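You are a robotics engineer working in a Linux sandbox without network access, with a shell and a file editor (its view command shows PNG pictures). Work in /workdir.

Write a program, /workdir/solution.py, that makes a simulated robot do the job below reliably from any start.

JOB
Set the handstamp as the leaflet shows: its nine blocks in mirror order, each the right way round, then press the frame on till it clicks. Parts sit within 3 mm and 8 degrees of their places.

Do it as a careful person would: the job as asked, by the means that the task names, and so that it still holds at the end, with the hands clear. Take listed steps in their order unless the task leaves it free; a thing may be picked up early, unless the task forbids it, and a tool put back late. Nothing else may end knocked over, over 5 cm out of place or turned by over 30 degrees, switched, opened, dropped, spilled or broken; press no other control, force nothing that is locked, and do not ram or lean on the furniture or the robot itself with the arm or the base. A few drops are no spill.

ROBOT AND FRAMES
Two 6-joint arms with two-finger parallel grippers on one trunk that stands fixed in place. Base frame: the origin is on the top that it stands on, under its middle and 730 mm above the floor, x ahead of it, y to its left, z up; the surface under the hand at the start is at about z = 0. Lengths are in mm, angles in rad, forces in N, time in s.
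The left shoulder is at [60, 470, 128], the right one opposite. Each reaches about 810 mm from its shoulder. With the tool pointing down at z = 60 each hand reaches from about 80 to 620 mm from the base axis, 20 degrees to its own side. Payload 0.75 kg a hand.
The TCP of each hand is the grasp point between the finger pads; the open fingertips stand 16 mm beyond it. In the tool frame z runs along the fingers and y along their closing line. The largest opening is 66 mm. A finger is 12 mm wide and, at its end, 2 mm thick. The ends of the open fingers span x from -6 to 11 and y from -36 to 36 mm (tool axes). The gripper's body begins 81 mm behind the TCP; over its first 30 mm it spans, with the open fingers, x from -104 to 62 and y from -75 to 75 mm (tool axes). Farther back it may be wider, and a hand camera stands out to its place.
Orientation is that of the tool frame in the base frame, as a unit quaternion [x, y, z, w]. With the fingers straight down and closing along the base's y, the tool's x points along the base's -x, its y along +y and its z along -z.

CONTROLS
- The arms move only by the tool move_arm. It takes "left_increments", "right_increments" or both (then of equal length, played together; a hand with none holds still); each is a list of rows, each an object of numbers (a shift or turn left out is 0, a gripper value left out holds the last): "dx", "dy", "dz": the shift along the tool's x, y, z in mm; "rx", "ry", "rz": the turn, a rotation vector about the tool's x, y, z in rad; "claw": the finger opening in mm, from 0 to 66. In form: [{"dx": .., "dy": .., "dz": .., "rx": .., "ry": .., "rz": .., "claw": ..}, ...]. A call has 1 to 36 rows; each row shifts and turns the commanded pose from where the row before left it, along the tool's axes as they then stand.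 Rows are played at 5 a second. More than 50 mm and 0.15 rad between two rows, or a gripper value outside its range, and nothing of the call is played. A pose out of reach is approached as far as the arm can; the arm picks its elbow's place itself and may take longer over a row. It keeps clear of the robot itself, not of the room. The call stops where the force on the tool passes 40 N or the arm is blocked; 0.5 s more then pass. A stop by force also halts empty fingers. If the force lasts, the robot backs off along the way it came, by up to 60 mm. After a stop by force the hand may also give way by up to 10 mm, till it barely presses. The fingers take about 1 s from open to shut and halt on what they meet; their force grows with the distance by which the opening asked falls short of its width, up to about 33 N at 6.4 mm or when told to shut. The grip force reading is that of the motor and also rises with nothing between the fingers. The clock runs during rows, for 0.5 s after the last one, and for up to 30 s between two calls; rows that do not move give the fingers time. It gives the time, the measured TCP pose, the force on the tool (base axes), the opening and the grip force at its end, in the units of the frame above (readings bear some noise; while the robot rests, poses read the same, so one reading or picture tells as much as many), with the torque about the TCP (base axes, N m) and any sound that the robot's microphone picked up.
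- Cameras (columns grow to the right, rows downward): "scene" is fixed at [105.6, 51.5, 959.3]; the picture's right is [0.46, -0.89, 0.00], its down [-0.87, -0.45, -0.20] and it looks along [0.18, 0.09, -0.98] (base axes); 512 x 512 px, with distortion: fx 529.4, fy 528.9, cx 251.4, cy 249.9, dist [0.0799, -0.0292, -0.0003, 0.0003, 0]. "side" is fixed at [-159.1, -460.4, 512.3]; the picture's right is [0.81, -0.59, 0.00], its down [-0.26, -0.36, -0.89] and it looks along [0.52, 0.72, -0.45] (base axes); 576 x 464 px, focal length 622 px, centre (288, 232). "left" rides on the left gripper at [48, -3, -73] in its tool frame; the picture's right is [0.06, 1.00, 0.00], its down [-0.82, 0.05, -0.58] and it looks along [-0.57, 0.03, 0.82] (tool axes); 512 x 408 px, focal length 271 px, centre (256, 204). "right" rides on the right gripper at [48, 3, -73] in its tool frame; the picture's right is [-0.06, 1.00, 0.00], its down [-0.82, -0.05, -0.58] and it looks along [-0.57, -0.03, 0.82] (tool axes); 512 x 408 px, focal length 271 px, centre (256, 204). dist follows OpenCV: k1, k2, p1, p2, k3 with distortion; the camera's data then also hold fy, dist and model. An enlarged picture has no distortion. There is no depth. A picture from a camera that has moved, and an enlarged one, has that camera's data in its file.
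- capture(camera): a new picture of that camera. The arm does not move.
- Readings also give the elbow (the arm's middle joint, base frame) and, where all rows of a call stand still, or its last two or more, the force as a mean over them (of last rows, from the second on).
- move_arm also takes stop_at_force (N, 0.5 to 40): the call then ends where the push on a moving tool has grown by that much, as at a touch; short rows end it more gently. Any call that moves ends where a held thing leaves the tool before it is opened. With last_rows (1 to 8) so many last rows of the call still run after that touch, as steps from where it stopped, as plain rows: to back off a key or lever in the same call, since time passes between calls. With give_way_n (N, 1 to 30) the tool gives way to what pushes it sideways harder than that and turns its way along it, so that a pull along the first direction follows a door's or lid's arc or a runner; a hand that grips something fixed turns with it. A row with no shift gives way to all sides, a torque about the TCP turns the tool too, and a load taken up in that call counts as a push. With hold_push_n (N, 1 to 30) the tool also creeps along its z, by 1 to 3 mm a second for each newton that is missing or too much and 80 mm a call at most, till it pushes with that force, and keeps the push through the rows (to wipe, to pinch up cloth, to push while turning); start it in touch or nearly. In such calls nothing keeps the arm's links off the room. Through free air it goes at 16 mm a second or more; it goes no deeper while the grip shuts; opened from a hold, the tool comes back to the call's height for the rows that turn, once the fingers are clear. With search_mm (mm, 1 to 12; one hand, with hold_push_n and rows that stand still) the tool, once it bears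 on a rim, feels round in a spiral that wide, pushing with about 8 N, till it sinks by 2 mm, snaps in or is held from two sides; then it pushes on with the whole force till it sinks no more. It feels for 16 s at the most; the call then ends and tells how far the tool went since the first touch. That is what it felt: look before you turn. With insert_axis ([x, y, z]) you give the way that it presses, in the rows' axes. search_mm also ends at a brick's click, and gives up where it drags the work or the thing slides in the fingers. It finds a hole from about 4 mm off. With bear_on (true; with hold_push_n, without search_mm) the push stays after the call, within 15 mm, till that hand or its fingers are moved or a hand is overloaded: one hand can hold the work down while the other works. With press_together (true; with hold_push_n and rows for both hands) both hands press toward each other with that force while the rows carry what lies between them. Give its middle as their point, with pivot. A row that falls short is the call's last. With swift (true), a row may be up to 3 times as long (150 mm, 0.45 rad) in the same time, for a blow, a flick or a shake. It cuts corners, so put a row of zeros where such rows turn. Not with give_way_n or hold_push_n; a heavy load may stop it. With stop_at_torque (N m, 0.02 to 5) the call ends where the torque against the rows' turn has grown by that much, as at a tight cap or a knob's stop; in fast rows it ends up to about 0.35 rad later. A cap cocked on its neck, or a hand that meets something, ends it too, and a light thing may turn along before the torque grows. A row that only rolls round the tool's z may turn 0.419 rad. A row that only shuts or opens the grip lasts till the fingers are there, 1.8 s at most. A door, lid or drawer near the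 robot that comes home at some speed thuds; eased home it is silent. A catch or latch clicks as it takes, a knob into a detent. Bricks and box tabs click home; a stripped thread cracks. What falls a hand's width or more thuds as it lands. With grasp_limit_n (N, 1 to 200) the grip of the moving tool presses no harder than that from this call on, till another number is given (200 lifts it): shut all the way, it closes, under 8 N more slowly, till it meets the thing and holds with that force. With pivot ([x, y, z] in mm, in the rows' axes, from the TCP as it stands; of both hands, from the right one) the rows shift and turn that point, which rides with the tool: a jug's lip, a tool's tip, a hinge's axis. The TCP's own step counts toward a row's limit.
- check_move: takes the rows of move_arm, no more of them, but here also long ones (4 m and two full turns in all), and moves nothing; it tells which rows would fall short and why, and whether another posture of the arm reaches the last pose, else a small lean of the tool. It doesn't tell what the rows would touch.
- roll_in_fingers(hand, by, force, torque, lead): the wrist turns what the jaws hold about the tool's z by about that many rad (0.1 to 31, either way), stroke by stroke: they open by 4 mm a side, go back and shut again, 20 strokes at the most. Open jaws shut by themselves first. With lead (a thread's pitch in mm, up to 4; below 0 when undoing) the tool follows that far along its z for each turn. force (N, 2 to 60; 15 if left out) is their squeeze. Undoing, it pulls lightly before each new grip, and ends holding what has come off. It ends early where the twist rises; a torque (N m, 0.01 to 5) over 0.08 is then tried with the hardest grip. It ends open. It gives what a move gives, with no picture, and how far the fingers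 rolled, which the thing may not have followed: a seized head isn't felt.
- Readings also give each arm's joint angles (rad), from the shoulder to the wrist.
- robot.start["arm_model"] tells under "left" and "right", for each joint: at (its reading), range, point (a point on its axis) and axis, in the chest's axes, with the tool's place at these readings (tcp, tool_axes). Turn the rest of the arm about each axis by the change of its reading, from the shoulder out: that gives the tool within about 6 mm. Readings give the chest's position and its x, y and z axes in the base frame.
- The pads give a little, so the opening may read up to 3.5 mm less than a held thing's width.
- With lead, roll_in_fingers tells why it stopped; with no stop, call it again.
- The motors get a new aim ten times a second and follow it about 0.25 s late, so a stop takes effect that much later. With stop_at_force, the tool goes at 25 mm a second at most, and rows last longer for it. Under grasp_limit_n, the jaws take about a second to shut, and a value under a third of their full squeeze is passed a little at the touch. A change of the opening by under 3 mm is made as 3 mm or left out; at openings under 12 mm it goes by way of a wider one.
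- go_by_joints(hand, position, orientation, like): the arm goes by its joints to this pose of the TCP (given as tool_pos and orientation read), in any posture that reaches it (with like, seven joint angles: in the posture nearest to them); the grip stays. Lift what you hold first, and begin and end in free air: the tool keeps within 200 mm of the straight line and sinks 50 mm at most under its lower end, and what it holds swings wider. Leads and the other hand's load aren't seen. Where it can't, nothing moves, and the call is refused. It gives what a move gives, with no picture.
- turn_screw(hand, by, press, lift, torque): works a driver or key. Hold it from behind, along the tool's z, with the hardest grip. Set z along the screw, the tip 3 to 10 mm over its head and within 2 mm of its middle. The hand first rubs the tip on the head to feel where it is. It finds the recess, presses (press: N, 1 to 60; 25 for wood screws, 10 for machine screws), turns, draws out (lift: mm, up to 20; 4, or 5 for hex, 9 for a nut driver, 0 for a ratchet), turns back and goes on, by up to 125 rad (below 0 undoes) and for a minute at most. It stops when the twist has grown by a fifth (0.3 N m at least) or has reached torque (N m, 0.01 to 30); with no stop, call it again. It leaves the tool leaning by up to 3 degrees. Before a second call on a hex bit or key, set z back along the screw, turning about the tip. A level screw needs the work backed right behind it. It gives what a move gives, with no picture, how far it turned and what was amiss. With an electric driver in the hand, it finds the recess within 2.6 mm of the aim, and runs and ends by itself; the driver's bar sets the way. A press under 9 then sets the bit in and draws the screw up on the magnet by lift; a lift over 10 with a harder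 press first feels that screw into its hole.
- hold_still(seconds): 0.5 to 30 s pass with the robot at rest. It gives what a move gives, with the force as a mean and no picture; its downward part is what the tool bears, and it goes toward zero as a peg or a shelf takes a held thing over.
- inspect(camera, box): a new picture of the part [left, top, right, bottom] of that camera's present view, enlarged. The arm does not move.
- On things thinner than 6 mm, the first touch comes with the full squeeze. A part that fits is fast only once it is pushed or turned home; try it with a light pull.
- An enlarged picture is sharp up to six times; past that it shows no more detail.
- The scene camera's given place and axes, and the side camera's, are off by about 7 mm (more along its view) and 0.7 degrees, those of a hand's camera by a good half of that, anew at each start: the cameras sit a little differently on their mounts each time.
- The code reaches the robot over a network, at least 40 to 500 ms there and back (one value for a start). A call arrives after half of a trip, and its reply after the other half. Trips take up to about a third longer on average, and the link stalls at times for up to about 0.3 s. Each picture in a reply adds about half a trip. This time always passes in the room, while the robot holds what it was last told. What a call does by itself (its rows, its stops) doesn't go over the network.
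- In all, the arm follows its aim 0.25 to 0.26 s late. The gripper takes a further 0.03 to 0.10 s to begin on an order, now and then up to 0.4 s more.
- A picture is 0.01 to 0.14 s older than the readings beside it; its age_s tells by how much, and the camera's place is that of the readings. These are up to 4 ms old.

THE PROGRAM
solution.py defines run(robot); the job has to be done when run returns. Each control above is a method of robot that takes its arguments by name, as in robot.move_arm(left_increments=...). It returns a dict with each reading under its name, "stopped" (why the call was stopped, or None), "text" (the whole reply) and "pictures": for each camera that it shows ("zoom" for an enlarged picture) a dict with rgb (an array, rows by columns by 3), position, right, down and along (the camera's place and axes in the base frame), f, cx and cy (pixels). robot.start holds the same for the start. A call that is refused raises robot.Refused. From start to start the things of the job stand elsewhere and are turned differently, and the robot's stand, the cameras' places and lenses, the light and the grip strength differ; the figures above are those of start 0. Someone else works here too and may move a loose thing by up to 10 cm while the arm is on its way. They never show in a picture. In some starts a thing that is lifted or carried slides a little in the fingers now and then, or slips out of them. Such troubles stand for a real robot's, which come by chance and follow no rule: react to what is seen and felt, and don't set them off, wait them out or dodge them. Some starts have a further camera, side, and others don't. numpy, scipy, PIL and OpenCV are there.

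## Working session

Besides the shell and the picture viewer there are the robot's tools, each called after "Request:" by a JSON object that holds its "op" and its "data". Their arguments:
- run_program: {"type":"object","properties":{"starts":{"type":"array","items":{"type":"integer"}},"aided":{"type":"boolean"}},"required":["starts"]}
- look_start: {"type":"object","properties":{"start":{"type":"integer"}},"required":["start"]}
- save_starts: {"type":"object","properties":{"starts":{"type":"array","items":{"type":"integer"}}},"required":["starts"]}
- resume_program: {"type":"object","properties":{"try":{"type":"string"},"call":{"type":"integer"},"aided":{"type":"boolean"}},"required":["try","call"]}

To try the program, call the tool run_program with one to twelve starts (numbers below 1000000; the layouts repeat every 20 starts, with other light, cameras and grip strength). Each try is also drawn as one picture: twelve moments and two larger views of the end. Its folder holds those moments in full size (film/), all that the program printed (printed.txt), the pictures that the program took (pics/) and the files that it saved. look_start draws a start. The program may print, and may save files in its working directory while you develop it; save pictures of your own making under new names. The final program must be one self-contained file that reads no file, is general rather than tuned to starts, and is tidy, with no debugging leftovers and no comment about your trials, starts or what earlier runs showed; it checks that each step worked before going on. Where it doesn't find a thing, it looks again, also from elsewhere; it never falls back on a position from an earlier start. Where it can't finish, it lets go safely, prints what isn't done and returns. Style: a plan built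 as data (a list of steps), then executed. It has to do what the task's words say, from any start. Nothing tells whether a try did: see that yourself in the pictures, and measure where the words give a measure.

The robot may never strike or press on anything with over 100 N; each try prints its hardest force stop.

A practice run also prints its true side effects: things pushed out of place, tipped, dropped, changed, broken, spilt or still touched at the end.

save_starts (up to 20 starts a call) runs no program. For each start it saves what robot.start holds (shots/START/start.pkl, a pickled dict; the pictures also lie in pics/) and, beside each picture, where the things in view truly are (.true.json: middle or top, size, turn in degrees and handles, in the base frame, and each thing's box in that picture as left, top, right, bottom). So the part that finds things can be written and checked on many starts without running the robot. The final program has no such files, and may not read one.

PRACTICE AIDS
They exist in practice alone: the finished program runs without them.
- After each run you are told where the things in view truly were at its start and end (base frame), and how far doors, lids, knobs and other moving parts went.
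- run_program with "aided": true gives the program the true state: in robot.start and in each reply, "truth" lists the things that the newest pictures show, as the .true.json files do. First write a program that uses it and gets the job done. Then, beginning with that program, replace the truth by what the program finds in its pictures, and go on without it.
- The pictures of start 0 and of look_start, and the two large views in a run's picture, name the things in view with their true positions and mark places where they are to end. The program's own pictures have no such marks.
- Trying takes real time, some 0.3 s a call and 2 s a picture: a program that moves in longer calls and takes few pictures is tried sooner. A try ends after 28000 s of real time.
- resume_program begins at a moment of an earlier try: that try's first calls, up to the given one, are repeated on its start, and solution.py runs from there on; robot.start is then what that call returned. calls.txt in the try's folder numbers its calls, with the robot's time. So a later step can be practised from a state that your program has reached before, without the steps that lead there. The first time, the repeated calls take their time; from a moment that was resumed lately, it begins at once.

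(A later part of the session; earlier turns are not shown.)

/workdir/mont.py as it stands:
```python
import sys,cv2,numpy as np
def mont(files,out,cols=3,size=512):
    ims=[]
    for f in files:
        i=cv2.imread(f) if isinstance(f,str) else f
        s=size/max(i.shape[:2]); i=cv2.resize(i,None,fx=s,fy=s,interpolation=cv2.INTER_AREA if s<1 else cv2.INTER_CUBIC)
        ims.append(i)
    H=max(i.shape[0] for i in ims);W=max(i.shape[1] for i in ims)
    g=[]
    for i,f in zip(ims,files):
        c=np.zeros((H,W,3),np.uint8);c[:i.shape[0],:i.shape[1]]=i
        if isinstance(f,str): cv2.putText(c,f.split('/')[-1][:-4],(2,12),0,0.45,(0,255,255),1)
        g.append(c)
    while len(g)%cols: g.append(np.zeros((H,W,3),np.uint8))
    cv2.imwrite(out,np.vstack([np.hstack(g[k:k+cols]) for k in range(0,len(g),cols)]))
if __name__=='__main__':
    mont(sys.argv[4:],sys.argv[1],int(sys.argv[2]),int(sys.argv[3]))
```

```bash
cd /workdir; cat src/c_fit.py src/d_arm.py
```

```text
# ---------------------------------------------------------------- pictures and model fitting


class Shot:
    """A picture without distortion, and its camera."""

    def __init__(self, picture):
        self.image = np.asarray(picture["rgb"], np.float32)
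        axes = np.c_[picture["right"], picture["down"], picture["along"]]
        self.pose = pose(picture["position"], Rotation.from_matrix(axes).as_matrix())
        self.f, self.centre = picture["f"], np.array([picture["cx"], picture["cy"]])
        self.size = np.array(self.image.shape[1::-1])

    @property
    def eye(self):
        return self.pose[:3, 3]

    def pixel(self, points):
        local = apply(inv(self.pose), points)
        return self.f * local[..., :2] / np.maximum(local[..., 2:], 1.0) + self.centre

    def on_plane(self, pixels, T):
        """Where the rays of these pixels meet the xy plane of pose T, in T's axes."""
        flat = (np.asarray(pixels, float) - self.centre) / self.f
        rays = np.concatenate([flat, np.ones_like(flat[..., :1])], -1) @ (T[:3, :3].T @ self.pose[:3, :3]).T
        eye = apply(inv(T), self.eye)
        return eye - rays * (eye[2] / rays[..., 2:])

    def shows(self, pixels, margin=0.0):
        return ((pixels > margin) & (pixels < self.size - margin)).all(-1)

    def scale(self, point):
        """Pixels to the mm at that point."""
        return self.f / max(apply(inv(self.pose), point)[2], 1.0)

    def read(self, pixels, image=None):
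        pixels = (pixels - 0.5).astype(np.float32)
        return cv2.remap(self.image if image is None else image, pixels[..., 0], pixels[..., 1],
                         cv2.INTER_LINEAR, borderMode=cv2.BORDER_REPLICATE)

    def flatten(self, T, xs, ys, image=None):
        """The picture laid on the xy plane of pose T, indexed [x, y], and where it shows that plane."""
        pixels = self.pixel(apply(T, grid(xs, ys, [0]))).reshape(len(xs), len(ys), 2)
        return self.read(pixels, image), self.shows(pixels)


def redness(rgb):
    log = np.log(rgb + 12.0)
    return log[..., 0] - 2 * log[..., 1] + log[..., 2]


def contrast(slope, cue, colour):
    """How strong an edge is, given the slope of the colour from its inside to its outside."""
    strength = np.where(cue.any(-1), -(slope * cue).sum(-1), np.linalg.norm(slope, axis=-1))
    return np.maximum(strength, 0) / (colour.mean(-1) + 25)


def edges_in_view(shot, model, T, screens=(), margin=3.0):
    """The model's edge points that the picture should show, with their outward ways in the picture."""
    edges, eye = model.edges.copy(), apply(inv(T), shot.eye)
    sight = unit(eye - edges["at"])
    fa, fb = (sight * edges["a"]).sum(1), (sight * edges["b"]).sum(1)
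    outline, crease = fa * fb < 0, (fa > 0) & (fb > 0)
    edges["weight"] *= np.where(outline, 1.0, crease * edges["crease"])
    edges["cue"][crease] = ANY
    outward = unit(edges["a"] * abs(fb)[:, None] + edges["b"] * abs(fa)[:, None])
    keep = (edges["weight"] > 0) & ~hidden(eye, edges["at"], placed(np.eye(4), model.solids, -0.05))
    edges["at"] += edges["rounding"][:, None] * (outward - edges["a"] - edges["b"])
    points = apply(T, edges["at"])
    pixels = shot.pixel(points)
    keep &= shot.shows(pixels, margin) & ~hidden(shot.eye, points, screens)
    edges, points, pixels, outward = edges[keep], points[keep], pixels[keep], outward[keep]
    along = shot.pixel(points + 0.5 * edges["way"] @ T[:3, :3].T) - pixels
    across = unit(along[:, ::-1] * (-1, 1))
    flip = ((shot.pixel(points + 0.5 * outward @ T[:3, :3].T) - pixels) * across).sum(1) < 0
    across[flip] *= -1
    keep = np.linalg.norm(along, axis=1) > 0.08 * shot.scale(apply(T, model.middle))
    return edges[keep], pixels[keep], along[keep], across[keep]


class Sighting:
    """For each edge point in view, the strongest few edges of the picture within reach (mm) of it."""

    def __init__(self, shot, model, T, screens, reach):
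        self.shot = shot
        self.edges, self.pixels, along, self.across = edges_in_view(shot, model, T, screens)
        if not len(self.edges):
            return
        depth = apply(inv(shot.pose) @ T, self.edges["at"])[:, 2]
        self.scale = shot.f / depth
        scale = np.median(self.scale)
        steps = span(np.ceil(reach * scale) + 5, 0.5)
        lines = self.pixels[:, None] + self.across[:, None] * steps[:, None]
        colour = np.mean([shot.read(lines + t * along[:, None]) for t in span(1, 0.5)], 0)
        slope = 2 * gaussian_filter1d(colour, 1.5, axis=1, order=1)
        strength = contrast(slope, self.edges["cue"][:, None], colour)
        if model.blend:
            strength = gaussian_filter1d(strength, 2 * max(model.blend * scale, 1.0), axis=1)
        before, here, after = strength[:, :-2], strength[:, 1:-1], strength[:, 2:]
        peaks = np.where((here > before) & (here >= after) & (abs(steps[1:-1]) < steps[-1] - 2), here, 0)
        exact = steps[1:-1] + 0.25 * (before - after) / np.minimum(before - 2 * here + after, -1e-9)
        best = np.argsort(-peaks, axis=1)[:, :4]
        self.offsets, peaks = np.take_along_axis(exact, best, 1), np.take_along_axis(peaks, best, 1)
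        relative = peaks / (peaks[:, :1] + 1e-9)
        self.trust = ((peaks - 0.008) / (peaks + 0.03)).clip(0) * np.sqrt(relative)

    def misses(self, T, width):
        """Each point's distance (mm) to its likeliest edge, and the trust in that match."""
        moved = ((self.shot.pixel(apply(T, self.edges["at"])) - self.pixels) * self.across).sum(1)
        miss = (self.offsets - moved[:, None]) / self.scale[:, None]
        width = np.maximum(width, 0.6 / self.scale)[:, None]
        trust = self.trust / (1 + (miss / width) ** 2) ** 2
        rows, best = np.arange(len(miss)), trust.argmax(1)
        return miss[rows, best], trust[rows, best]

    def rates(self, T, middle):
        """How far each point moves across its edge (mm) for a shift and a turn of the part."""
        camera = inv(self.shot.pose) @ T
        local = apply(camera, self.edges["at"])
        way = np.c_[self.across, -(self.across * local[:, :2]).sum(1) / local[:, 2]] @ camera[:3, :3]
        return np.c_[way, np.cross(self.edges["at"] - middle, way)]


class Fit:
    """A fitted pose, the share of its edge points that were found, and their number."""

    def __init__(self, T, found=0.0, count=0, red=0.0):
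        self.pose, self.found, self.count, self.red = T, found, count, red


def fit(shots, model, guess, slack, reaches, screens=(), start=None, middle=None):
    """Fits the model's pose to the pictures.

    slack holds how far it may plausibly lie from the guess: along and about the model's x, y and z.
    """
    middle = model.middle if middle is None else np.array(middle, float)
    stiffness = np.diag(1 / np.square(slack))
    T = guess if start is None else start
    for reach in reaches:
        sightings = [s for s in (Sighting(shot, model, T, screens, reach) for shot in shots) if len(s.edges)]
        if not sightings:
            return Fit(guess)
        for width in reach * np.array([0.8, 0.6, 0.45, 0.35]):
            off = inv(T) @ guess
            normal, pull = stiffness.copy(), stiffness @ np.r_[apply(off, middle) - middle, rotvec(off)]
            for s in sightings:
                miss, trust = s.misses(T, width)
                rates = s.rates(T, middle)
                weight = trust * s.edges["weight"] / (0.15 ** 2 + (0.5 / s.scale) ** 2 + (0.3 * width) ** 2)
                normal += rates.T @ (rates * weight[:, None])
                pull += rates.T @ (weight * miss)
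            step = np.linalg.solve(normal, pull)
            T = T @ pose(step[:3]) @ about(middle, step[3:])
    found = np.concatenate([s.misses(T, 0.3)[1] for s in sightings]) > 0.15
    red = (np.concatenate([s.edges["cue"] for s in sightings]) == RED).all(1)
    return Fit(T, found.mean(), int(found.sum()), found[red].mean() if red.any() else 0.0)


def sweep(shot, model, guess, shifts, turns=(0.0,), screens=(), blur=0.6, most=260, axis=UP):
    """Of the guess shifted and turned in all these ways (in its own axes), the pose that fits best."""
    middle = apply(guess, model.middle)
    sigma = max(blur * shot.scale(middle), 0.8)
    smooth = cv2.GaussianBlur(shot.image, (0, 0), sigma)
    by_row, by_column = (g * sigma for g in np.gradient(smooth, axis=(0, 1)))
    best, best_score = guess, -1.0
    for turn in turns:
        T = guess @ about(model.middle, np.multiply(axis, turn))
        edges, _, _, across = edges_in_view(shot, model, T, screens)
        if not len(edges):
            continue
        some = np.linspace(0, len(edges) - 1, min(most, len(edges))).astype(int)
        edges, across = edges[some], across[some].astype(np.float32)
        for part in np.array_split(shifts @ guess[:3, :3].T, len(shifts) // 1500 + 1):
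            pixels = shot.pixel(apply(T, edges["at"]) + part[:, None])
            slope = shot.read(pixels, by_column) * across[:, :1] + shot.read(pixels, by_row) * across[:, 1:]
            strength = contrast(slope, edges["cue"].astype(np.float32), shot.read(pixels, smooth))
            scores = (strength / (strength + 0.08) * shot.shows(pixels)).mean(1)
            if scores.max() > best_score:
                best, best_score = pose(part[scores.argmax()]) @ T, scores.max()
    return best

# ---------------------------------------------------------------- the robot


class Link:
    """Calls the robot's controls and keeps the newest readings."""

    def __init__(self, robot):
        self.robot, self.readings, self.sounds = robot, robot.start, []

    def call(self, control, **arguments):
        self.readings = getattr(self.robot, control)(**arguments)
        self.sounds.append(str(self.readings.get("heard", "")))
        return self.readings


class Camera:
    def __init__(self, robot, name):
        self.robot, self.name = robot, name
        self.first = Shot(robot.start["pictures"][name])

    def take(self, points=None, at=None):
        """A picture of the whole view, or an enlarged one of these points for the camera at that pose."""
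        view = copy.copy(self.first)
        view.pose = view.pose if at is None else at
        pixels = np.array([(0, 0), view.size]) if points is None else view.pixel(points).clip(0, view.size)
        low, high = pixels.min(0), pixels.max(0)
        size = np.round(view.size * ((high - low + 6) / view.size).max().clip(0.17, 1.0))
        corner = np.round((low + high - size) / 2).clip(0, view.size - size)
        box = [int(v) for v in (*corner, *(corner + size))]
        return Shot(self.robot.inspect(camera=self.name, box=box)["pictures"]["zoom"])


class Chain:
    """The kinematics of one arm."""

    JOINTS = [0, 1, 3, 4, 5, 6]

    def __init__(self, start, side):
        model = start["arm_model"][side]
        chest = pose(start["chest position"], np.transpose(start["chest axes"]))
        self.zero, self.limits = (np.array(model[key])[self.JOINTS] for key in ("at", "range"))
        self.points = apply(chest, model["point"])[self.JOINTS]
        self.axes = unit(np.array(model["axis"])[self.JOINTS] @ chest[:3, :3].T)
        self.tool = chest @ pose(model["tcp"], Rotation.from_matrix(np.transpose(model["tool_axes"])).as_matrix())
        self.shoulder = self.points[1]

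    def forward(self, joints):
        """The tool's pose, and its rates of shift and turn for each joint."""
        T, axes, points = np.eye(4), [], []
        for axis, point, turn in zip(self.axes, self.points, Rotation.from_rotvec(
                self.axes * (joints - self.zero)[:, None]).as_matrix()):
            axes.append(T[:3, :3] @ axis)
            points.append(apply(T, point))
            T = T @ pose(point - turn @ point, turn)
        T = T @ self.tool
        return T, np.vstack([np.cross(axes, T[:3, 3] - points).T, np.transpose(axes)])

    def inverse(self, goal, joints):
        """The joints nearest to the given ones that reach the goal, or None."""
        for _ in range(40):
            T, rates = self.forward(joints)
            step = np.linalg.lstsq(rates, gap(T, goal), rcond=None)[0]
            joints = joints + step * min(1.0, 0.3 / (abs(step).max() + 1e-12))
            joints[2] = max(joints[2], 0.1)
            if abs(step).max() < 1e-6:
                return joints
        return None

    def allows(self, joints, margin):
        return joints is not None and (abs(joints - self.limits.mean(1)) < np.ptp(self.limits, axis=1) / 2 - margin).all()

    def posture(self, goal, margin=0.08):
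        """The joints for a hand that points about downward, or None where the arm cannot stand so."""
        out = goal[:2, 3] - self.shoulder[:2]
        joints = self.inverse(goal, np.array([np.arctan2(out[1], out[0]) * self.axes[0, 2], 0.3, 1.0, 0, 1.8, 0]))
        if joints is None:
            return None
        joints[5] = wrap(joints[5])
        return joints if self.allows(joints, margin) and joints[2] > 5 * margin else None

    def solve(self, goal, joints):
        """The joints for the goal, the short way round if the wrist's range has room for that."""
        near = self.inverse(goal, joints)
        joints = near if self.allows(near, 0.0) else self.posture(goal, 0.0)
        if joints is None:
            raise Setback("a place is out of reach")
        return joints


class Arm:
    """One arm with its gripper and camera.

    Each joint follows its command only once that leads by some amount, which differs with the
    direction. The arm learns these leads as it moves, and adds them to its commands.
    """

    SIDEWAYS = np.array([True, False, False, True, False, True])

    def __init__(self, link, side):
        self.link, self.side = link, side
        self.camera = Camera(link.robot, side)
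        # The given kinematics go with the readings; the others, and the camera's mount, are corrected from pictures.
        self.given, self.chain = Chain(link.readings, side), Chain(link.readings, side)
        self.mount = inv(self.tool_as_read) @ self.camera.first.pose
        slack, sag = np.array([4, 18, 10, 5, 7, 5]) / 1000, np.array([0, 14, 8, 0, 0, 0]) / 1000
        self.leads = np.array([-slack - sag, slack - sag])
        self.command, self.aimed = None, None

    def reading(self, name):
        return self.link.readings[f"{self.side}_{name}"]

    @property
    def opening(self):
        return self.reading("grip_width")

    @property
    def push(self):
        return self.reading("ft_force")[2]

    @property
    def tool_as_read(self):
        return pose(self.reading("tool_pos"), Rotation.from_quat(self.reading("orientation")).as_matrix())

    @property
    def joints(self):
        """The joint angles, made finer with the help of the tool's pose."""
        joints = np.array(self.reading("joint angles"))[Chain.JOINTS]
        T, rates = self.given.forward(joints)
        weight = np.repeat([0.015, 1.0], 3)
        return joints + np.linalg.lstsq(np.vstack([rates * weight[:, None], np.eye(6)]),
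                                        np.r_[gap(T, self.tool_as_read) * weight, np.zeros(6)], rcond=None)[0]

    @property
    def tool(self):
        return self.chain.forward(self.joints)[0]

    def look(self, points=None):
        shot = self.camera.take(points, self.tool @ self.mount)
        shot.pose = self.tool @ self.mount
        return shot

    @property
    def fingers(self):
        return placed(self.tool, finger_solids(self.opening), 0.7)

    def true_up(self, seen, known):
        """Corrects the joints' zeros by a thing of known pose; gives the pose at which it shows then."""
        tool, rates = self.chain.forward(self.joints)
        doubt, spread = np.array([12, 12, 1.5, 0.012, 0.012, 0.01]), np.array([8, 8, 12, 35, 35, 90]) / 1000
        self.chain.zero -= np.linalg.lstsq(
            np.vstack([rates / doubt[:, None], np.diag(1 / spread)]),
            np.r_[gap(tool, known @ inv(seen) @ tool) / doubt, np.zeros(6)], rcond=None)[0]
        return self.tool @ inv(tool) @ seen

    def anchor(self, lift=0.0):
        """Sets the command outright, so that it is known again."""
        self.command = shift(z=lift) @ self.tool_as_read
        self.link.call("go_by_joints", hand=self.side, position=self.command[:3, 3].tolist(),
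                       orientation=Rotation.from_matrix(self.command[:3, :3]).as_quat().tolist())

    def play(self, commands, claw=None, **options):
        """Commands these poses, a row for each where the limits allow; tells whether all were played."""
        rows = []
        for goal in commands:
            way = gap(self.command, goal)
            for left in range(int(max(norm(way[:3]) / 48, norm(way[3:]) / 0.145)) + 1, 0, -1):
                step = inv(self.command) @ goal
                # The robot takes shifts to a tenth of a mm and turns to a hundredth of a degree.
                move, turn = np.round(step[:3, 3] / left, 1), np.radians(np.round(np.degrees(rotvec(step) / left), 2))
                rows.append(dict(zip(("dx", "dy", "dz", "rx", "ry", "rz"), np.r_[move, turn].tolist())))
                self.command = self.command @ pose(move, rot(turn))
        if claw is not None:
            rows[0]["claw"] = float(claw)
        for first in range(0, len(rows), 36):
            reply = self.link.call("move_arm", **{f"{self.side}_increments": rows[first:first + 36]}, **options)
            if reply["stopped"]:
                self.anchor(10)
                return False
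        return True

    def lead(self, ways):
        return self.leads.mean(0) + ways * (self.leads[1] - self.leads[0]) / 2

    def follow(self, path, claw=None, gain=0.6):
        """Moves the joints along a path. Those that move the tool sideways are left free of pull at its end."""
        ways = np.sign(np.diff(path, axis=0)) * (np.ptp(path, axis=0) > 0.0015)
        commands = [path[0] + self.lead(0.8 * ways[0])]
        commands += [joints + self.lead(way) for joints, way in zip(path[1:], ways)]
        commands += [commands[-1], path[-1] + self.lead(ways[-1] * ~self.SIDEWAYS)]
        self.aimed = path[-1]
        if not self.play([self.given.forward(c)[0] for c in commands], claw):
            return False
        miss = (path[-1] - self.joints).clip(-0.015, 0.015)
        for joint in np.flatnonzero(ways[-1] * (path[-1] - path[0]) > 0.004):
            self.leads[int(ways[-1, joint] > 0), joint] += gain * miss[joint]
        return True

    def move(self, goal, claw=None, pace=35.0, learn=True):
        """Goes in a straight line to the goal, by so many mm a row."""
        first, start = self.joints, self.tool
        last = self.chain.solve(goal, first)
        way = goal[:3, 3] - start[:3, 3]
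        count = int(1.3 * max(norm(way) / pace, abs(last - first)[[0, 5]].sum() / 0.14)) + 2
        path = [first]
        for t in np.arange(1, count) / count:
            t -= 0.3 * np.sin(2 * np.pi * t) / (2 * np.pi)
            between = first + t * (last - first)
            T = pose(start[:3, 3] + t * way, self.chain.forward(between)[0][:3, :3])
            joints = self.chain.inverse(T, between)
            path.append(between if joints is None else joints)
        return self.follow(np.array(path + [last]), claw, 0.6 * learn)

    def approach(self, goal, height=10.0, side=(0, 1, 0)):
        """Comes down onto the goal a little from one side, with every joint arriving the same way each time."""
        last, above, below = (self.chain.solve(shift(z=z) @ goal, self.joints) for z in (0, height, -5))
        toward_side = side @ self.chain.forward(last)[1][:3] > 10
        ways = np.where(self.SIDEWAYS, 1.0 - 2 * toward_side, np.sign(below - last))
        first = last - ways * np.maximum(ways * (last - above), 0.009)
        for _ in range(3):
            self.follow(np.linspace(self.joints, first, 4))
            if (ways * (last - self.joints)).min() > 0.003:
                break
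        return self.follow(np.linspace(first, last, 5), gain=0.5)

    def sink(self, depth, pace=2.5):
        """Carries on straight down after an approach."""
        last = self.chain.solve(shift(z=-depth) @ self.chain.forward(self.aimed)[0], self.aimed)
        return self.follow(np.linspace(self.aimed, last, int(depth / pace) + 2), gain=0.0)

    def rise(self, height, pace=8.0, learn=True):
        return self.move(shift(z=height) @ self.tool, pace=pace, learn=learn)

    def grip(self, opening, force=200.0):
        self.play([self.command] * 4, opening, grasp_limit_n=force)

    def find_fingers(self):
        """Corrects the camera's pose so that the fingers show where the readings put them."""
        shot = self.look(apply(self.tool, grid((-12, 14), (-30, 30), (-6, TIP_Z))))
        tool, model = self.tool, finger_model(self.opening)
        rough = sweep(shot, model, tool, grid(span(14, 1), span(12, 1), span(14, 2)))
        seen = fit([shot], model, tool, (5, 5, 5, 0.007, 0.007, 0.007), (2.5, 1.5, 0.8, 0.5), start=rough)
        if seen.found > 0.8:
            self.mount = inv(seen.pose) @ shot.pose
        return seen.found > 0.8
```

```bash
cd /workdir; cat src/e_find.py debug.py build.py dev.py; ls runs | tail -20
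```

```text
# ---------------------------------------------------------------- finding the parts


def turned(xy, yaw):
    return xy @ rot((0, 0, yaw))[:2, :2]


def inside(xy, half):
    return (abs(xy[..., 0]) < half[0]) & (abs(xy[..., 1]) < half[1])


def likeliest(shot, image, plane, halves, marked, unmarked, count):
    """The level poses at which the image is highest on a marked shape, compared to an unmarked one."""
    step = 2.0
    xs, ys = span(halves[0], step), span(halves[1], step)
    flat, seen = shot.flatten(plane, xs, ys, image)
    flat[~seen] = np.median(flat)
    xy, yaws = grid(span(110, step), span(110, step)).reshape(111, 111, 2), np.arange(60) * np.pi / 60
    best, best_yaw = np.full(flat.shape, -np.inf), np.zeros(flat.shape)
    for yaw in yaws:
        def mean(shape):
            mask = shape(turned(xy, yaw)).astype(np.float32)
            return cv2.filter2D(flat, -1, mask / mask.sum(), borderType=cv2.BORDER_REPLICATE)

        score = mean(marked) - np.max([mean(shape) for shape in unmarked], 0)
        best_yaw[score > best] = yaw
        best = np.maximum(best, score)
    poses = []
    for _ in range(count):
        i, j = np.unravel_index(best.argmax(), best.shape)
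        poses.append(plane @ shift(xs[i], ys[j]) @ spin(best_yaw[i, j]))
        best[max(i - 15, 0):i + 16, max(j - 15, 0):j + 16] = -np.inf
    return poses


def beside(half, near, far):
    """The two strips along the long sides of a bar, and the two patches beyond its ends."""
    middle, width = (near + far) / 2, (far - near) / 2
    strips = [lambda p, s=s: inside(p - (0, s * (half[1] + middle)), (half[0], width)) for s in (1, -1)]
    return strips, lambda p: inside(abs(p) - (half[0] + middle, 0), (width, half[1]))


def holder_candidates(shot):
    grey = np.log(shot.image[..., 2] + 12) - np.log(shot.image[..., 0] + 12) + 0.5 * np.log(shot.image[..., 2] + 12)
    strips, ends = beside(HOLDER, 3, 12)
    return likeliest(shot, grey, shift(280, 0, HOLDER_Z), (260, 360), lambda p: inside(p, HOLDER),
                     [lambda p: strips[0](p) | ends(p), lambda p: strips[1](p) | ends(p)], 4)


def frame_candidates(shot, plane, halves):
    dark = -np.log(shot.image[..., 0].clip(max=np.percentile(shot.image[..., 0], 45)) + 12)
    strips, ends = beside(FRAME, 2, 9)
    return likeliest(shot, dark, plane, halves, lambda p: inside(p, FRAME) & ~inside(p, WINDOW),
                     [lambda p, s=s: s(p) | ends(p) | inside(p, np.subtract(WINDOW, 3)) for s in strips], 4)


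def standardised(rows):
    return unit(rows - rows.mean(-1, keepdims=True)).astype(np.float32)


class GlyphReader:
    """Finds upright blocks in a picture by the red glyphs on their pale tops."""

    STEP = 0.5

    def __init__(self):
        self.patch = grid(span(9, self.STEP), span(9, self.STEP))
        self.patch = self.patch[np.linalg.norm(self.patch, axis=1) < 9]
        self.kinds = [(glyph, yaw) for glyph in GLYPHS for yaw in np.arange(72) * np.pi / 36]
        self.templates = standardised(np.array([
            (0.5 + (STROKE - stroke_distance(glyph, turned(self.patch, yaw))) / 0.8).clip(0, 1)
            for glyph, yaw in self.kinds]))

    def read(self, shot, plane, halves):
        """Each glyph's best (score, block pose) within so many mm of a pose at the height of the soles."""
        plane = plane @ shift(z=GLYPH_TOP - 0.4)
        xs, ys = span(halves[0], self.STEP), span(halves[1], self.STEP)
        log = np.log(shot.image + 12)
        red = np.minimum(redness(shot.image), 2 * (log[..., 0] - log[..., 1])).clip(0)
        flat, seen = shot.flatten(plane, xs, ys, red)
        blobs = cv2.GaussianBlur((flat - np.median(flat[seen]) - 0.2).clip(0) * seen, (0, 0), 4 / self.STEP)
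        peaks = np.argwhere((blobs == cv2.dilate(blobs, np.ones((25, 25)))) & (blobs > 0.012))
        shifts, found = grid(span(3.5, 0.5), span(3.5, 0.5)), {}
        for i, j in peaks[np.argsort(-blobs[tuple(peaks.T)])[:30]]:
            places = (xs[i], ys[j]) + shifts
            pixels = shot.pixel(apply(plane, np.pad(places[:, None] + self.patch, ((0, 0), (0, 0), (0, 1)))))
            if not shot.shows(pixels[len(shifts) // 2]).all():
                continue
            scores = standardised(shot.read(pixels, red)) @ self.templates.T
            place, kind = np.unravel_index(scores.argmax(), scores.shape)
            glyph, yaw = self.kinds[kind]
            if scores.max() > found.get(glyph, (0.6,))[0]:
                found[glyph] = (scores.max(), plane @ shift(*places[place], 0.4 - GLYPH_TOP) @ spin(yaw))
        return found


class Bench:
    """Where the parts lie, as the scene camera shows them."""

    def __init__(self, robot, reader):
        self.camera, self.reader = Camera(robot, "scene"), reader
        self.holder, self.frame, self.blocks, self.seated = None, None, {}, set()

    @property
    def board(self):
        return self.holder @ BOARD_ON_HOLDER

    def obstacles(self, apart_from):
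        """The solids that a hand has to keep clear of, with the space behind the board where the leaflet leans."""
        solids = placed(self.holder, [slab(CRADLE, -HOLDER_Z, 0), slab((PIN_X + PIN_RADIUS, STEM[1]), 0, ROW_TOP)])
        solids += placed(self.board, [np.array([[0, -0.9, 0.43, -0.9 * (BOARD[1] + 25)]])])
        for glyph, T in self.blocks.items():
            solids += placed(T, BLOCK_SOLIDS) * (glyph != apart_from)
        if self.frame is not None and apart_from != "frame":
            solids += placed(self.frame, FRAME_SOLIDS)
        return solids

    def survey(self):
        self.holder = self.find_holder()
        self.blocks = self.find_blocks()
        self.read_row()
        self.frame = self.find_frame()

    def find_holder(self):
        """The holder, where it was if it still shows there."""
        model = holder_model(self.seated)
        if self.holder is not None and self.seated:
            return self.holder
        for guess in holder_candidates(self.camera.take()):
            shot, fits = self.camera.take(around(guess, (105, 35))), []
            for way in (guess, guess @ spin(np.pi)):
                rough = sweep(shot, model, way, grid(span(8, 1), span(5, 1), (-20, 0, 20)), span(0.04, 0.02))
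                fits.append(fit([shot], model, rough, (4, 4, 15, 0.01, 0.01, 0.04), (2, 1.2, 0.8)))
            best = max(fits, key=lambda f: f.found + 0.01 * f.pose[0, 1])
            if best.found > 0.4:
                return at_height(levelled(best.pose), HOLDER_Z)
        raise Setback("the holder is not found")

    def find_blocks(self):
        found = {}
        for x, y in grid(span(296, 148), (-65, 65)):
            tile = self.board @ shift(x, y)
            shot = self.camera.take(around(tile, (84, 76), 0, GLYPH_TOP))
            for glyph, (score, T) in self.reader.read(shot, tile, (84, 76)).items():
                over = shot.on_plane(shot.pixel(apply(T, (0, 0, GLYPH_TOP))), self.holder @ shift(z=ROW_TOP))
                if score > found.get(glyph, (0,))[0] and not inside(over, HOLDER):
                    found[glyph] = (score, T)
        return {glyph: T for glyph, (_, T) in found.items()}

    def read_row(self):
        """Tells the blocks that stand rightly in their pockets from others on the holder."""
        soles = self.holder @ shift(z=-POCKET[2])
        found = self.reader.read(self.camera.take(around(soles, (95, 25), 0, GLYPH_TOP)), soles, HOLDER)
        self.seated = set()
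        for glyph, (_, T) in found.items():
            off = inv(soles @ shift(POCKET_X.get(glyph, 1000))) @ T
            if norm(off[:3, 3]) < 4 and (abs(off[0, 0]) if glyph in SAME_BOTH_WAYS else off[0, 0]) > 0.96:
                self.seated.add(glyph)
                self.blocks.pop(glyph, None)
            else:
                self.blocks.setdefault(glyph, T)

    def find_frame(self):
        model = frame_model()
        for guess in frame_candidates(self.camera.take(), self.board @ shift(z=FRAME[2]), np.subtract(BOARD, 10)):
            guess = at_height(guess, BOARD_Z)
            shot = self.camera.take(around(guess, (105, 35)))
            rough = sweep(shot, model, guess, grid(span(12, 1), span(6, 1), [0]), span(0.06, 0.02))
            seen = fit([shot], model, rough, (4, 4, 3, 0.005, 0.005, 0.04), (2, 1.2, 0.8))
            if seen.found > 0.55 and not inside(apply(inv(self.holder), seen.pose[:3, 3]), CRADLE):
                return at_height(levelled(seen.pose), BOARD_Z)
        return None

# ================================================================ DEBUG LAYER
import sys, pickle, traceback, time
np.set_printoptions(precision=2, suppress=True, linewidth=200)
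LOG = open("log.txt", "w")
STATE = {"clock": 0, "call": 0, "truth": {}, "n": 0, "fits": []}
def log(*a):
    print("%6.1f c%d" % (STATE["clock"], STATE["call"]), *a, file=LOG, flush=True)
def p6(T):
    return np.r_[T[:3, 3], np.degrees(rotvec(T))]
KNOWN = ("stopped", "clock", "text", "pictures", "truth")
class Spy:
    def __init__(s, robot):
        s.r = robot; s.start = robot.start; s.Refused = robot.Refused
        s.rec = open("replies.pkl", "wb")
    def __getattr__(s, name):
        def f(**kw):
            r = getattr(s.r, name)(**kw); STATE["call"] += 1
            STATE["clock"] = r.get("clock", STATE["clock"])
            for t in r.get("truth") or ():
                now = np.r_[t["centre"], t.get("yaw", 0), t.get("tilt", 0)]; old = STATE["truth"].get(t["name"])
                if old is not None and abs(now - old).max() > 1.5: log("TRUTH", t["name"], now)
                if old is None or abs(now - old).max() > 1.5: STATE["truth"][t["name"]] = now
            if r.get("stopped"): log("STOPPED", name, r["stopped"])
            for k in r:
                if name != "inspect" and k not in KNOWN and not k.startswith(("left", "right", "chest")): log("KEY", k, str(r[k])[:200])
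            pickle.dump((name, kw, r), s.rec); s.rec.flush()
            return r
        return f
_fit = fit
def fit(shots, model, guess, slack, reaches, screens=(), start=None, middle=None):
    F = _fit(shots, model, guess, slack, reaches, screens, start, middle)
    for k, s in enumerate(shots):
        if not hasattr(s, "im"):
            s.im = s.image.astype(np.uint8)[..., ::-1].copy(); s.name = "f%04d.jpg" % (STATE["call"] - len(shots) + 1 + k); s.n = 0
        for u in edges_in_view(s, model, F.pose, screens)[1]:
            cv2.circle(s.im, tuple(int(v) for v in (u - .5) * 16), 10, [(0, 255, 0), (255, 255, 0), (0, 255, 255)][s.n % 3], -1, cv2.LINE_AA, 4)
        cv2.imwrite(s.name, s.im); s.n += 1
    STATE["fits"].append("%s:%.2f/%.2f/%d" % (sys._getframe(1).f_code.co_name[-8:], F.found, F.red, F.count))
    return F
def wrap_method(cls, name, after=None, before=None):
    inner = getattr(cls, name, None)
    if inner is None: return
    def f(self, *a, **k):
        short = [x.side[0] if isinstance(x, Arm) else round(float(x), 1) if isinstance(x, float) else x for x in a if isinstance(x, (Arm, str, int, float))]
        if before: log(">", name, *short)
        try:
            r = inner(self, *a, **k)
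        except Setback as e:
            if not getattr(e, "told", 0): log("SETBACK", name, e, " ".join(STATE["fits"])); STATE["fits"] = []; e.told = 1
            raise
        if after:
            log(" ", name, *short, after(self, r, *a), " ".join(STATE["fits"])); STATE["fits"] = []
        return r
    setattr(cls, name, f)
import base64, zlib
def snapshot(job, index):
    sides = {arm: arm.side for arm in job.arms}
    state = {k: v for k, v in vars(job).items() if k not in ("link", "arms", "bench", "reader")}
    state["bench"] = {k: v for k, v in vars(job.bench).items() if k not in ("camera", "reader")}
    state["holder_for"] = {sides[a]: T for a, T in job.holder_for.items()}; state["working"] = sides.get(job.working)
    arms = [{**{k: v for k, v in vars(a).items() if isinstance(v, (np.ndarray, float, int, type(None)))}, "zero": a.chain.zero} for a in job.arms]
    pickle.dump((index, state, arms, {k: v for k, v in job.link.readings.items() if k not in ("pictures", "arm_model")}), open("state%04d.pkl" % STATE["call"], "wb"))
RESUMED = pickle.loads(zlib.decompress(base64.b64decode(RESUME))) if RESUME else None
_init = Job.__init__
def init(job, robot):
    _init(job, robot)
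    if RESUMED:
        index, state, arms, readings = RESUMED[1]
        by = {a.side: a for a in job.arms}
        state["holder_for"] = {by[k]: T for k, T in state["holder_for"].items()}; state["working"] = by.get(state["working"])
        vars(job.bench).update(state.pop('bench')); vars(job).update(state); job.link.readings = readings
        for a, d in zip(job.arms, arms):
            a.chain.zero = d.pop("zero"); vars(a).update(d)
        PLAN.first = index
    PLAN.job = job
Job.__init__ = init
class Plan(list):
    first = 0
    def __iter__(s):
        first, s.first = s.first, 0
        for i in range(first, len(s)):
            snapshot(s.job, i); yield (s[i][0], getattr(Job, s[i][1].__name__), *s[i][2:])
exec(HOOKS)
PLAN = Plan(PLAN)
_run = run
def run(robot):
    t0 = time.time()
    try:
        spy = Spy(robot)
        if RESUMED:
            spy.start = RESUMED[0]; STATE["call"] = RESUMED[2]
        pickle.dump(("start", {}, spy.start), spy.rec)
        _run(spy)
    except Exception:
        log(traceback.format_exc()); print(traceback.format_exc()[-150:])
    log("END real %.0f" % (time.time() - t0))
import glob,sys,pickle,zlib,base64,numpy as np
src="\n\n".join(open(f).read().strip("\n")+"\n" for f in sorted(glob.glob('/workdir/src/*.py')))
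if 'final' not in sys.argv:
    hooks=open('/workdir/hooks.py').read()+"".join(open(f).read() for f in sys.argv[1:] if f.endswith('.py'))
    blob=''
    for a in sys.argv[1:]:
        if ':' in a:
            run,call=a.split(':');d=glob.glob(f'/workdir/runs/{run}*')[0]
            start=pickle.load(open(d+'/replies.pkl','rb'))[2]
            for p in start['pictures'].values(): p['rgb']=np.zeros_like(p['rgb'])
            blob=base64.b64encode(zlib.compress(pickle.dumps((start,pickle.load(open(d+'/state%04d.pkl'%int(call),'rb')),int(call))))).decode()
    src+="\nHOOKS = %r\nRESUME = %r\n"%(hooks,blob)+open('/workdir/debug.py').read()
compile(src,'solution.py','exec')
open('/workdir/solution.py','w').write(src)
import glob,pickle,json,sys,os
for f in sorted(glob.glob('/workdir/src/*.py')): exec(compile(open(f).read(),f,'exec'))
from mont import mont
np.set_printoptions(precision=2,suppress=True,linewidth=200)
def draw(shot,model,T,screens=(),im=None,col=(0,255,0),gain=1.0):
    im=np.clip(shot.image*gain,0,255).astype(np.uint8)[...,::-1].copy() if im is None else im
    for u in edges_in_view(shot,model,T,screens)[1]: cv2.circle(im,tuple(int(v) for v in (u-.5)*16),12,col,-1,cv2.LINE_AA,4)
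    return im
def label(im,t,y=20): cv2.putText(im,t,(4,y),0,0.55,(0,255,255),1,cv2.LINE_AA); return im
def tool_of(r,side): return pose(r[side+'_tool_pos'],Rotation.from_quat(r[side+'_orientation']).as_matrix())
NAMES={'letter m block':'M','letter i block':'I','letter n block':'N','letter t block':'T','figure four block':'4','figure seven block':'7','figure two block':'2','figure three block':'3','figure eight block':'8','letter k block':'K','letter a block':'A','figure six block':'6'}
def replies(run):
    f=open(glob.glob(f'/workdir/runs/{run}*')[0]+'/replies.pkl','rb');out=[]
    try:
        while 1: out.append(pickle.load(f))
    except EOFError: return out
class Fake:
    def __init__(s,start): s.start=start
def joint_log(run,side,a,b):
    R=replies(run);L=Link(Fake(R[0][2]));arm=Arm(L,side);cmd=None
    for i,(n,kw,r) in enumerate(R[1:],1):
        if 'clock' in r: L.readings=r
        if n=='go_by_joints' and kw['hand']==side: cmd=pose(kw['position'],Rotation.from_quat(kw['orientation']).as_matrix())
        if n=='move_arm' and side+'_increments' in kw:
            for w in kw[side+'_increments']: cmd=cmd@pose([w.get(k,0) for k in('dx','dy','dz')],rot([w.get(k,0) for k in('rx','ry','rz')]))
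            if a<=i<=b:
                q=arm.joints;c=arm.given.inverse(cmd,q);print(i,r['clock'],len(kw[side+'_increments']),'q',(q*1000).round(1),'c-q',((c-q)*1000).round(1),np.array(r[side+'_tool_pos']))
class Replay:
    def __init__(s,run,state=None):
        s.dir=glob.glob(f'/workdir/runs/{run}*')[0];s.R=replies(run)
        calls=sorted(int(f[-8:-4]) for f in glob.glob(s.dir+'/state*.pkl'));s.first=calls[0]
        s.job=Job(Fake(s.R[0][2]));s.by={a.side[0]:a for a in s.job.arms}
        if state is not None: s.load(state)
    def load(s,call):
        index,state,arms,readings=pickle.load(open(s.dir+'/state%04d.pkl'%call,'rb'))
        state['holder_for']={s.by[k[0]]:T for k,T in state['holder_for'].items()};state['working']=None
        vars(s.job.bench).update(state.pop('bench'));vars(s.job).update(state)
        for a,d in zip(s.job.arms,arms): a.chain.zero=d.pop('zero');vars(a).update(d)
    def shot(s,call):
        i=call-s.first;n,kw,r=s.R[i]
        s.job.link.readings=next(x[2] for x in s.R[i::-1] if 'clock' in x[2])
        sh=Shot(r['pictures']['zoom']);arm=s.by.get(kw['camera'][0]) if kw['camera'] in('left','right') else None
        if arm: sh.pose=arm.tool@arm.mount
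        return sh,arm
def p6(T): return np.r_[T[:3,3],np.degrees(rotvec(T))]
002_start1
003_start1
004_start1
005_start9
006_start2
007_start3
008_start3
009_start3
010_start3
011_start3
012_start3
012_start9
013_start3
014_start3
015_start3
016_start3
```

```bash
cd /workdir; cat hooks.py; python3 build.py
```

```text
for n in ("set_block", "pick", "put_down", "seat_block", "lay_frame", "press_frame", "let_go", "check_row", "prepare", "true_arms"): wrap_method(Job, n, before=True)
def o6(v): return v * np.repeat([1, 57.3], 3)
wrap_method(Arm, "find_fingers", lambda s, r: (bool(r), p6(s.mount)[:3]))
wrap_method(Job, "sight_holder", lambda s, r, arm: p6(spin(np.pi/2) @ s.holder_for[arm]))
wrap_method(Bench, "survey", lambda s, r: "H %s seated %s | %s | F %s" % (p6(s.holder)[[0, 1, 5]], "".join(g for g in TEXT if g in s.seated), " ".join("%s%s" % (g, p6(T)[[0, 1, 5]].round().astype(int).tolist()) for g, T in s.blocks.items()), None if s.frame is None else p6(s.frame)[[0, 1, 5]]))
wrap_method(Job, "sight_block", lambda s, r, arm, g, guess, reach: "d %s tip %s" % (p6(inv(guess) @ r)[[0, 1, 2, 5]], p6(inv(r) @ arm.tool @ inv(pinch(0, 0)))))
wrap_method(Job, "sight_frame", lambda s, r, arm, guess, reach: "d %s tip %s" % (p6(inv(guess) @ r)[[0, 1, 2, 5]], p6(inv(r) @ arm.tool @ inv(pinch(0, 0)))))
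wrap_method(Job, "gauge", lambda s, r, *a: "held %s" % p6(inv(s.held) @ inv(pinch(0, 0))))
wrap_method(Job, "sight_pocket", lambda s, r, arm, *a: "off %s H %s" % (o6(r), p6(spin(np.pi/2) @ s.holder_for[arm] @ shift(POCKET_X[s.load]))))
wrap_method(Job, "sight_row", lambda s, r, arm, *a: "H %s" % p6(spin(np.pi/2) @ s.holder_for[arm]))
wrap_method(Job, "sight_window", lambda s, r, arm, *a: "OFF %s held %s" % (o6(r), p6(inv(s.held) @ inv(pinch(0, 0)))))
wrap_method(Job, "plan_block", lambda s, r, g: "%s %s %s clear %.1f" % (r[0].side, p6(r[1] @ inv(pinch(0, 0)))[[2, 5]], r[2], s.clearance(g, s.bench.blocks[g] @ r[1], width_in(r[1]) + 8)))
wrap_method(Job, "plan_frame", lambda s, r: "%s %s %s %s" % (r[0].side, p6(r[1] @ inv(pinch(0, 0)))[0], p6(r[2])[5], p6(r[3])[5]))
wrap_method(Job, "free_spot", lambda s, r, *a: p6(r)[[0, 1, 5]])
wrap_method(Arm, "grip", lambda s, r, *a: (s.opening, s.reading("finger_force")))
wrap_method(Arm, "approach", lambda s, r, goal, *a: "miss %s" % o6(gap(goal, s.tool)))
wrap_method(Arm, "sink", lambda s, r, *a: "%s F %s" % (s.tool[:3, 3], s.reading("ft_force")))
```

Request:
{"op": "run_program", "data": {"starts": [4], "aided": true}}

```text
start 4: the program ran to its end; ended at 272 s after 204 calls; force stops 9, the hardest at 64 N; side effects: none; picture: runs/017_start4/film.png
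truly, at the start (base frame, mm): letter m block middle [319.0, 187.0, 23.0], turned -174.0 degrees; letter i block middle [224.0, -130.0, 23.0], turned 134.0 degrees; letter n block middle [149.0, -149.0, 23.0], turned -159.0 degrees; letter t block middle [176.0, 189.0, 23.0], turned -123.0 degrees; figure four block middle [260.0, -202.0, 23.0], turned 62.0 degrees; figure seven block middle [150.0, 116.0, 23.0], turned -69.0 degrees; figure two block middle [267.0, 221.0, 23.0], turned 89.0 degrees; figure three block middle [210.0, 109.0, 23.0], turned -26.0 degrees; figure eight block middle [155.0, -215.0, 23.0], turned -87.0 degrees; retaining frame middle [302.0, 24.0, 15.0], turned -68.0 degrees; letter k block middle [220.0, -270.0, 23.0], turned -96.0 degrees; handstamp leaflet middle [514.0, -96.0, 133.0], turned -93.0 degrees; type board middle [230.0, -10.0, 27.0], turned -90.0 degrees; type holder middle [170.0, -10.0, 40.0], turned -90.0 degrees; figure six block middle [155.0, -270.0, 23.0], turned -83.0 degrees; letter a block middle [155.0, 250.0, 23.0], turned -76.0 degrees
truly, at the end (base frame, mm): letter m block middle [267.0, 151.0, 23.0], turned -89.0 degrees; letter i block middle [224.0, -130.0, 23.0], turned 134.0 degrees; letter n block middle [149.0, -149.0, 23.0], turned -159.0 degrees; letter t block middle [176.0, 189.0, 23.0], turned -123.0 degrees; figure four block middle [260.0, -202.0, 23.0], turned 62.0 degrees; figure seven block middle [150.0, 116.0, 23.0], turned -69.0 degrees; figure two block middle [267.0, 221.0, 23.0], turned 89.0 degrees; figure three block middle [210.0, 109.0, 23.0], turned -26.0 degrees; figure eight block middle [155.0, -215.0, 23.0], turned -87.0 degrees; retaining frame middle [317.0, 30.0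, 15.0], turned -79.0 degrees; letter k block middle [220.0, -270.0, 23.0], turned -96.0 degrees; figure six block middle [155.0, -270.0, 23.0], turned -83.0 degrees; letter a block middle [155.0, 250.0, 23.0], turned -76.0 degrees
set block M: the fingers do not get down beside the part
set block M: the part sits badly in the fingers
set block M: block M is not where it was
set block M: block M is not where it was
set block M: block M is not where it was
Not done: set block M; set block I; set block N; set block T; set block 4; set block 7; set block 2; set block 3; set block 8; check the row; lay the frame on; press the frame till it clicks; check the stamp with the hands clear
```

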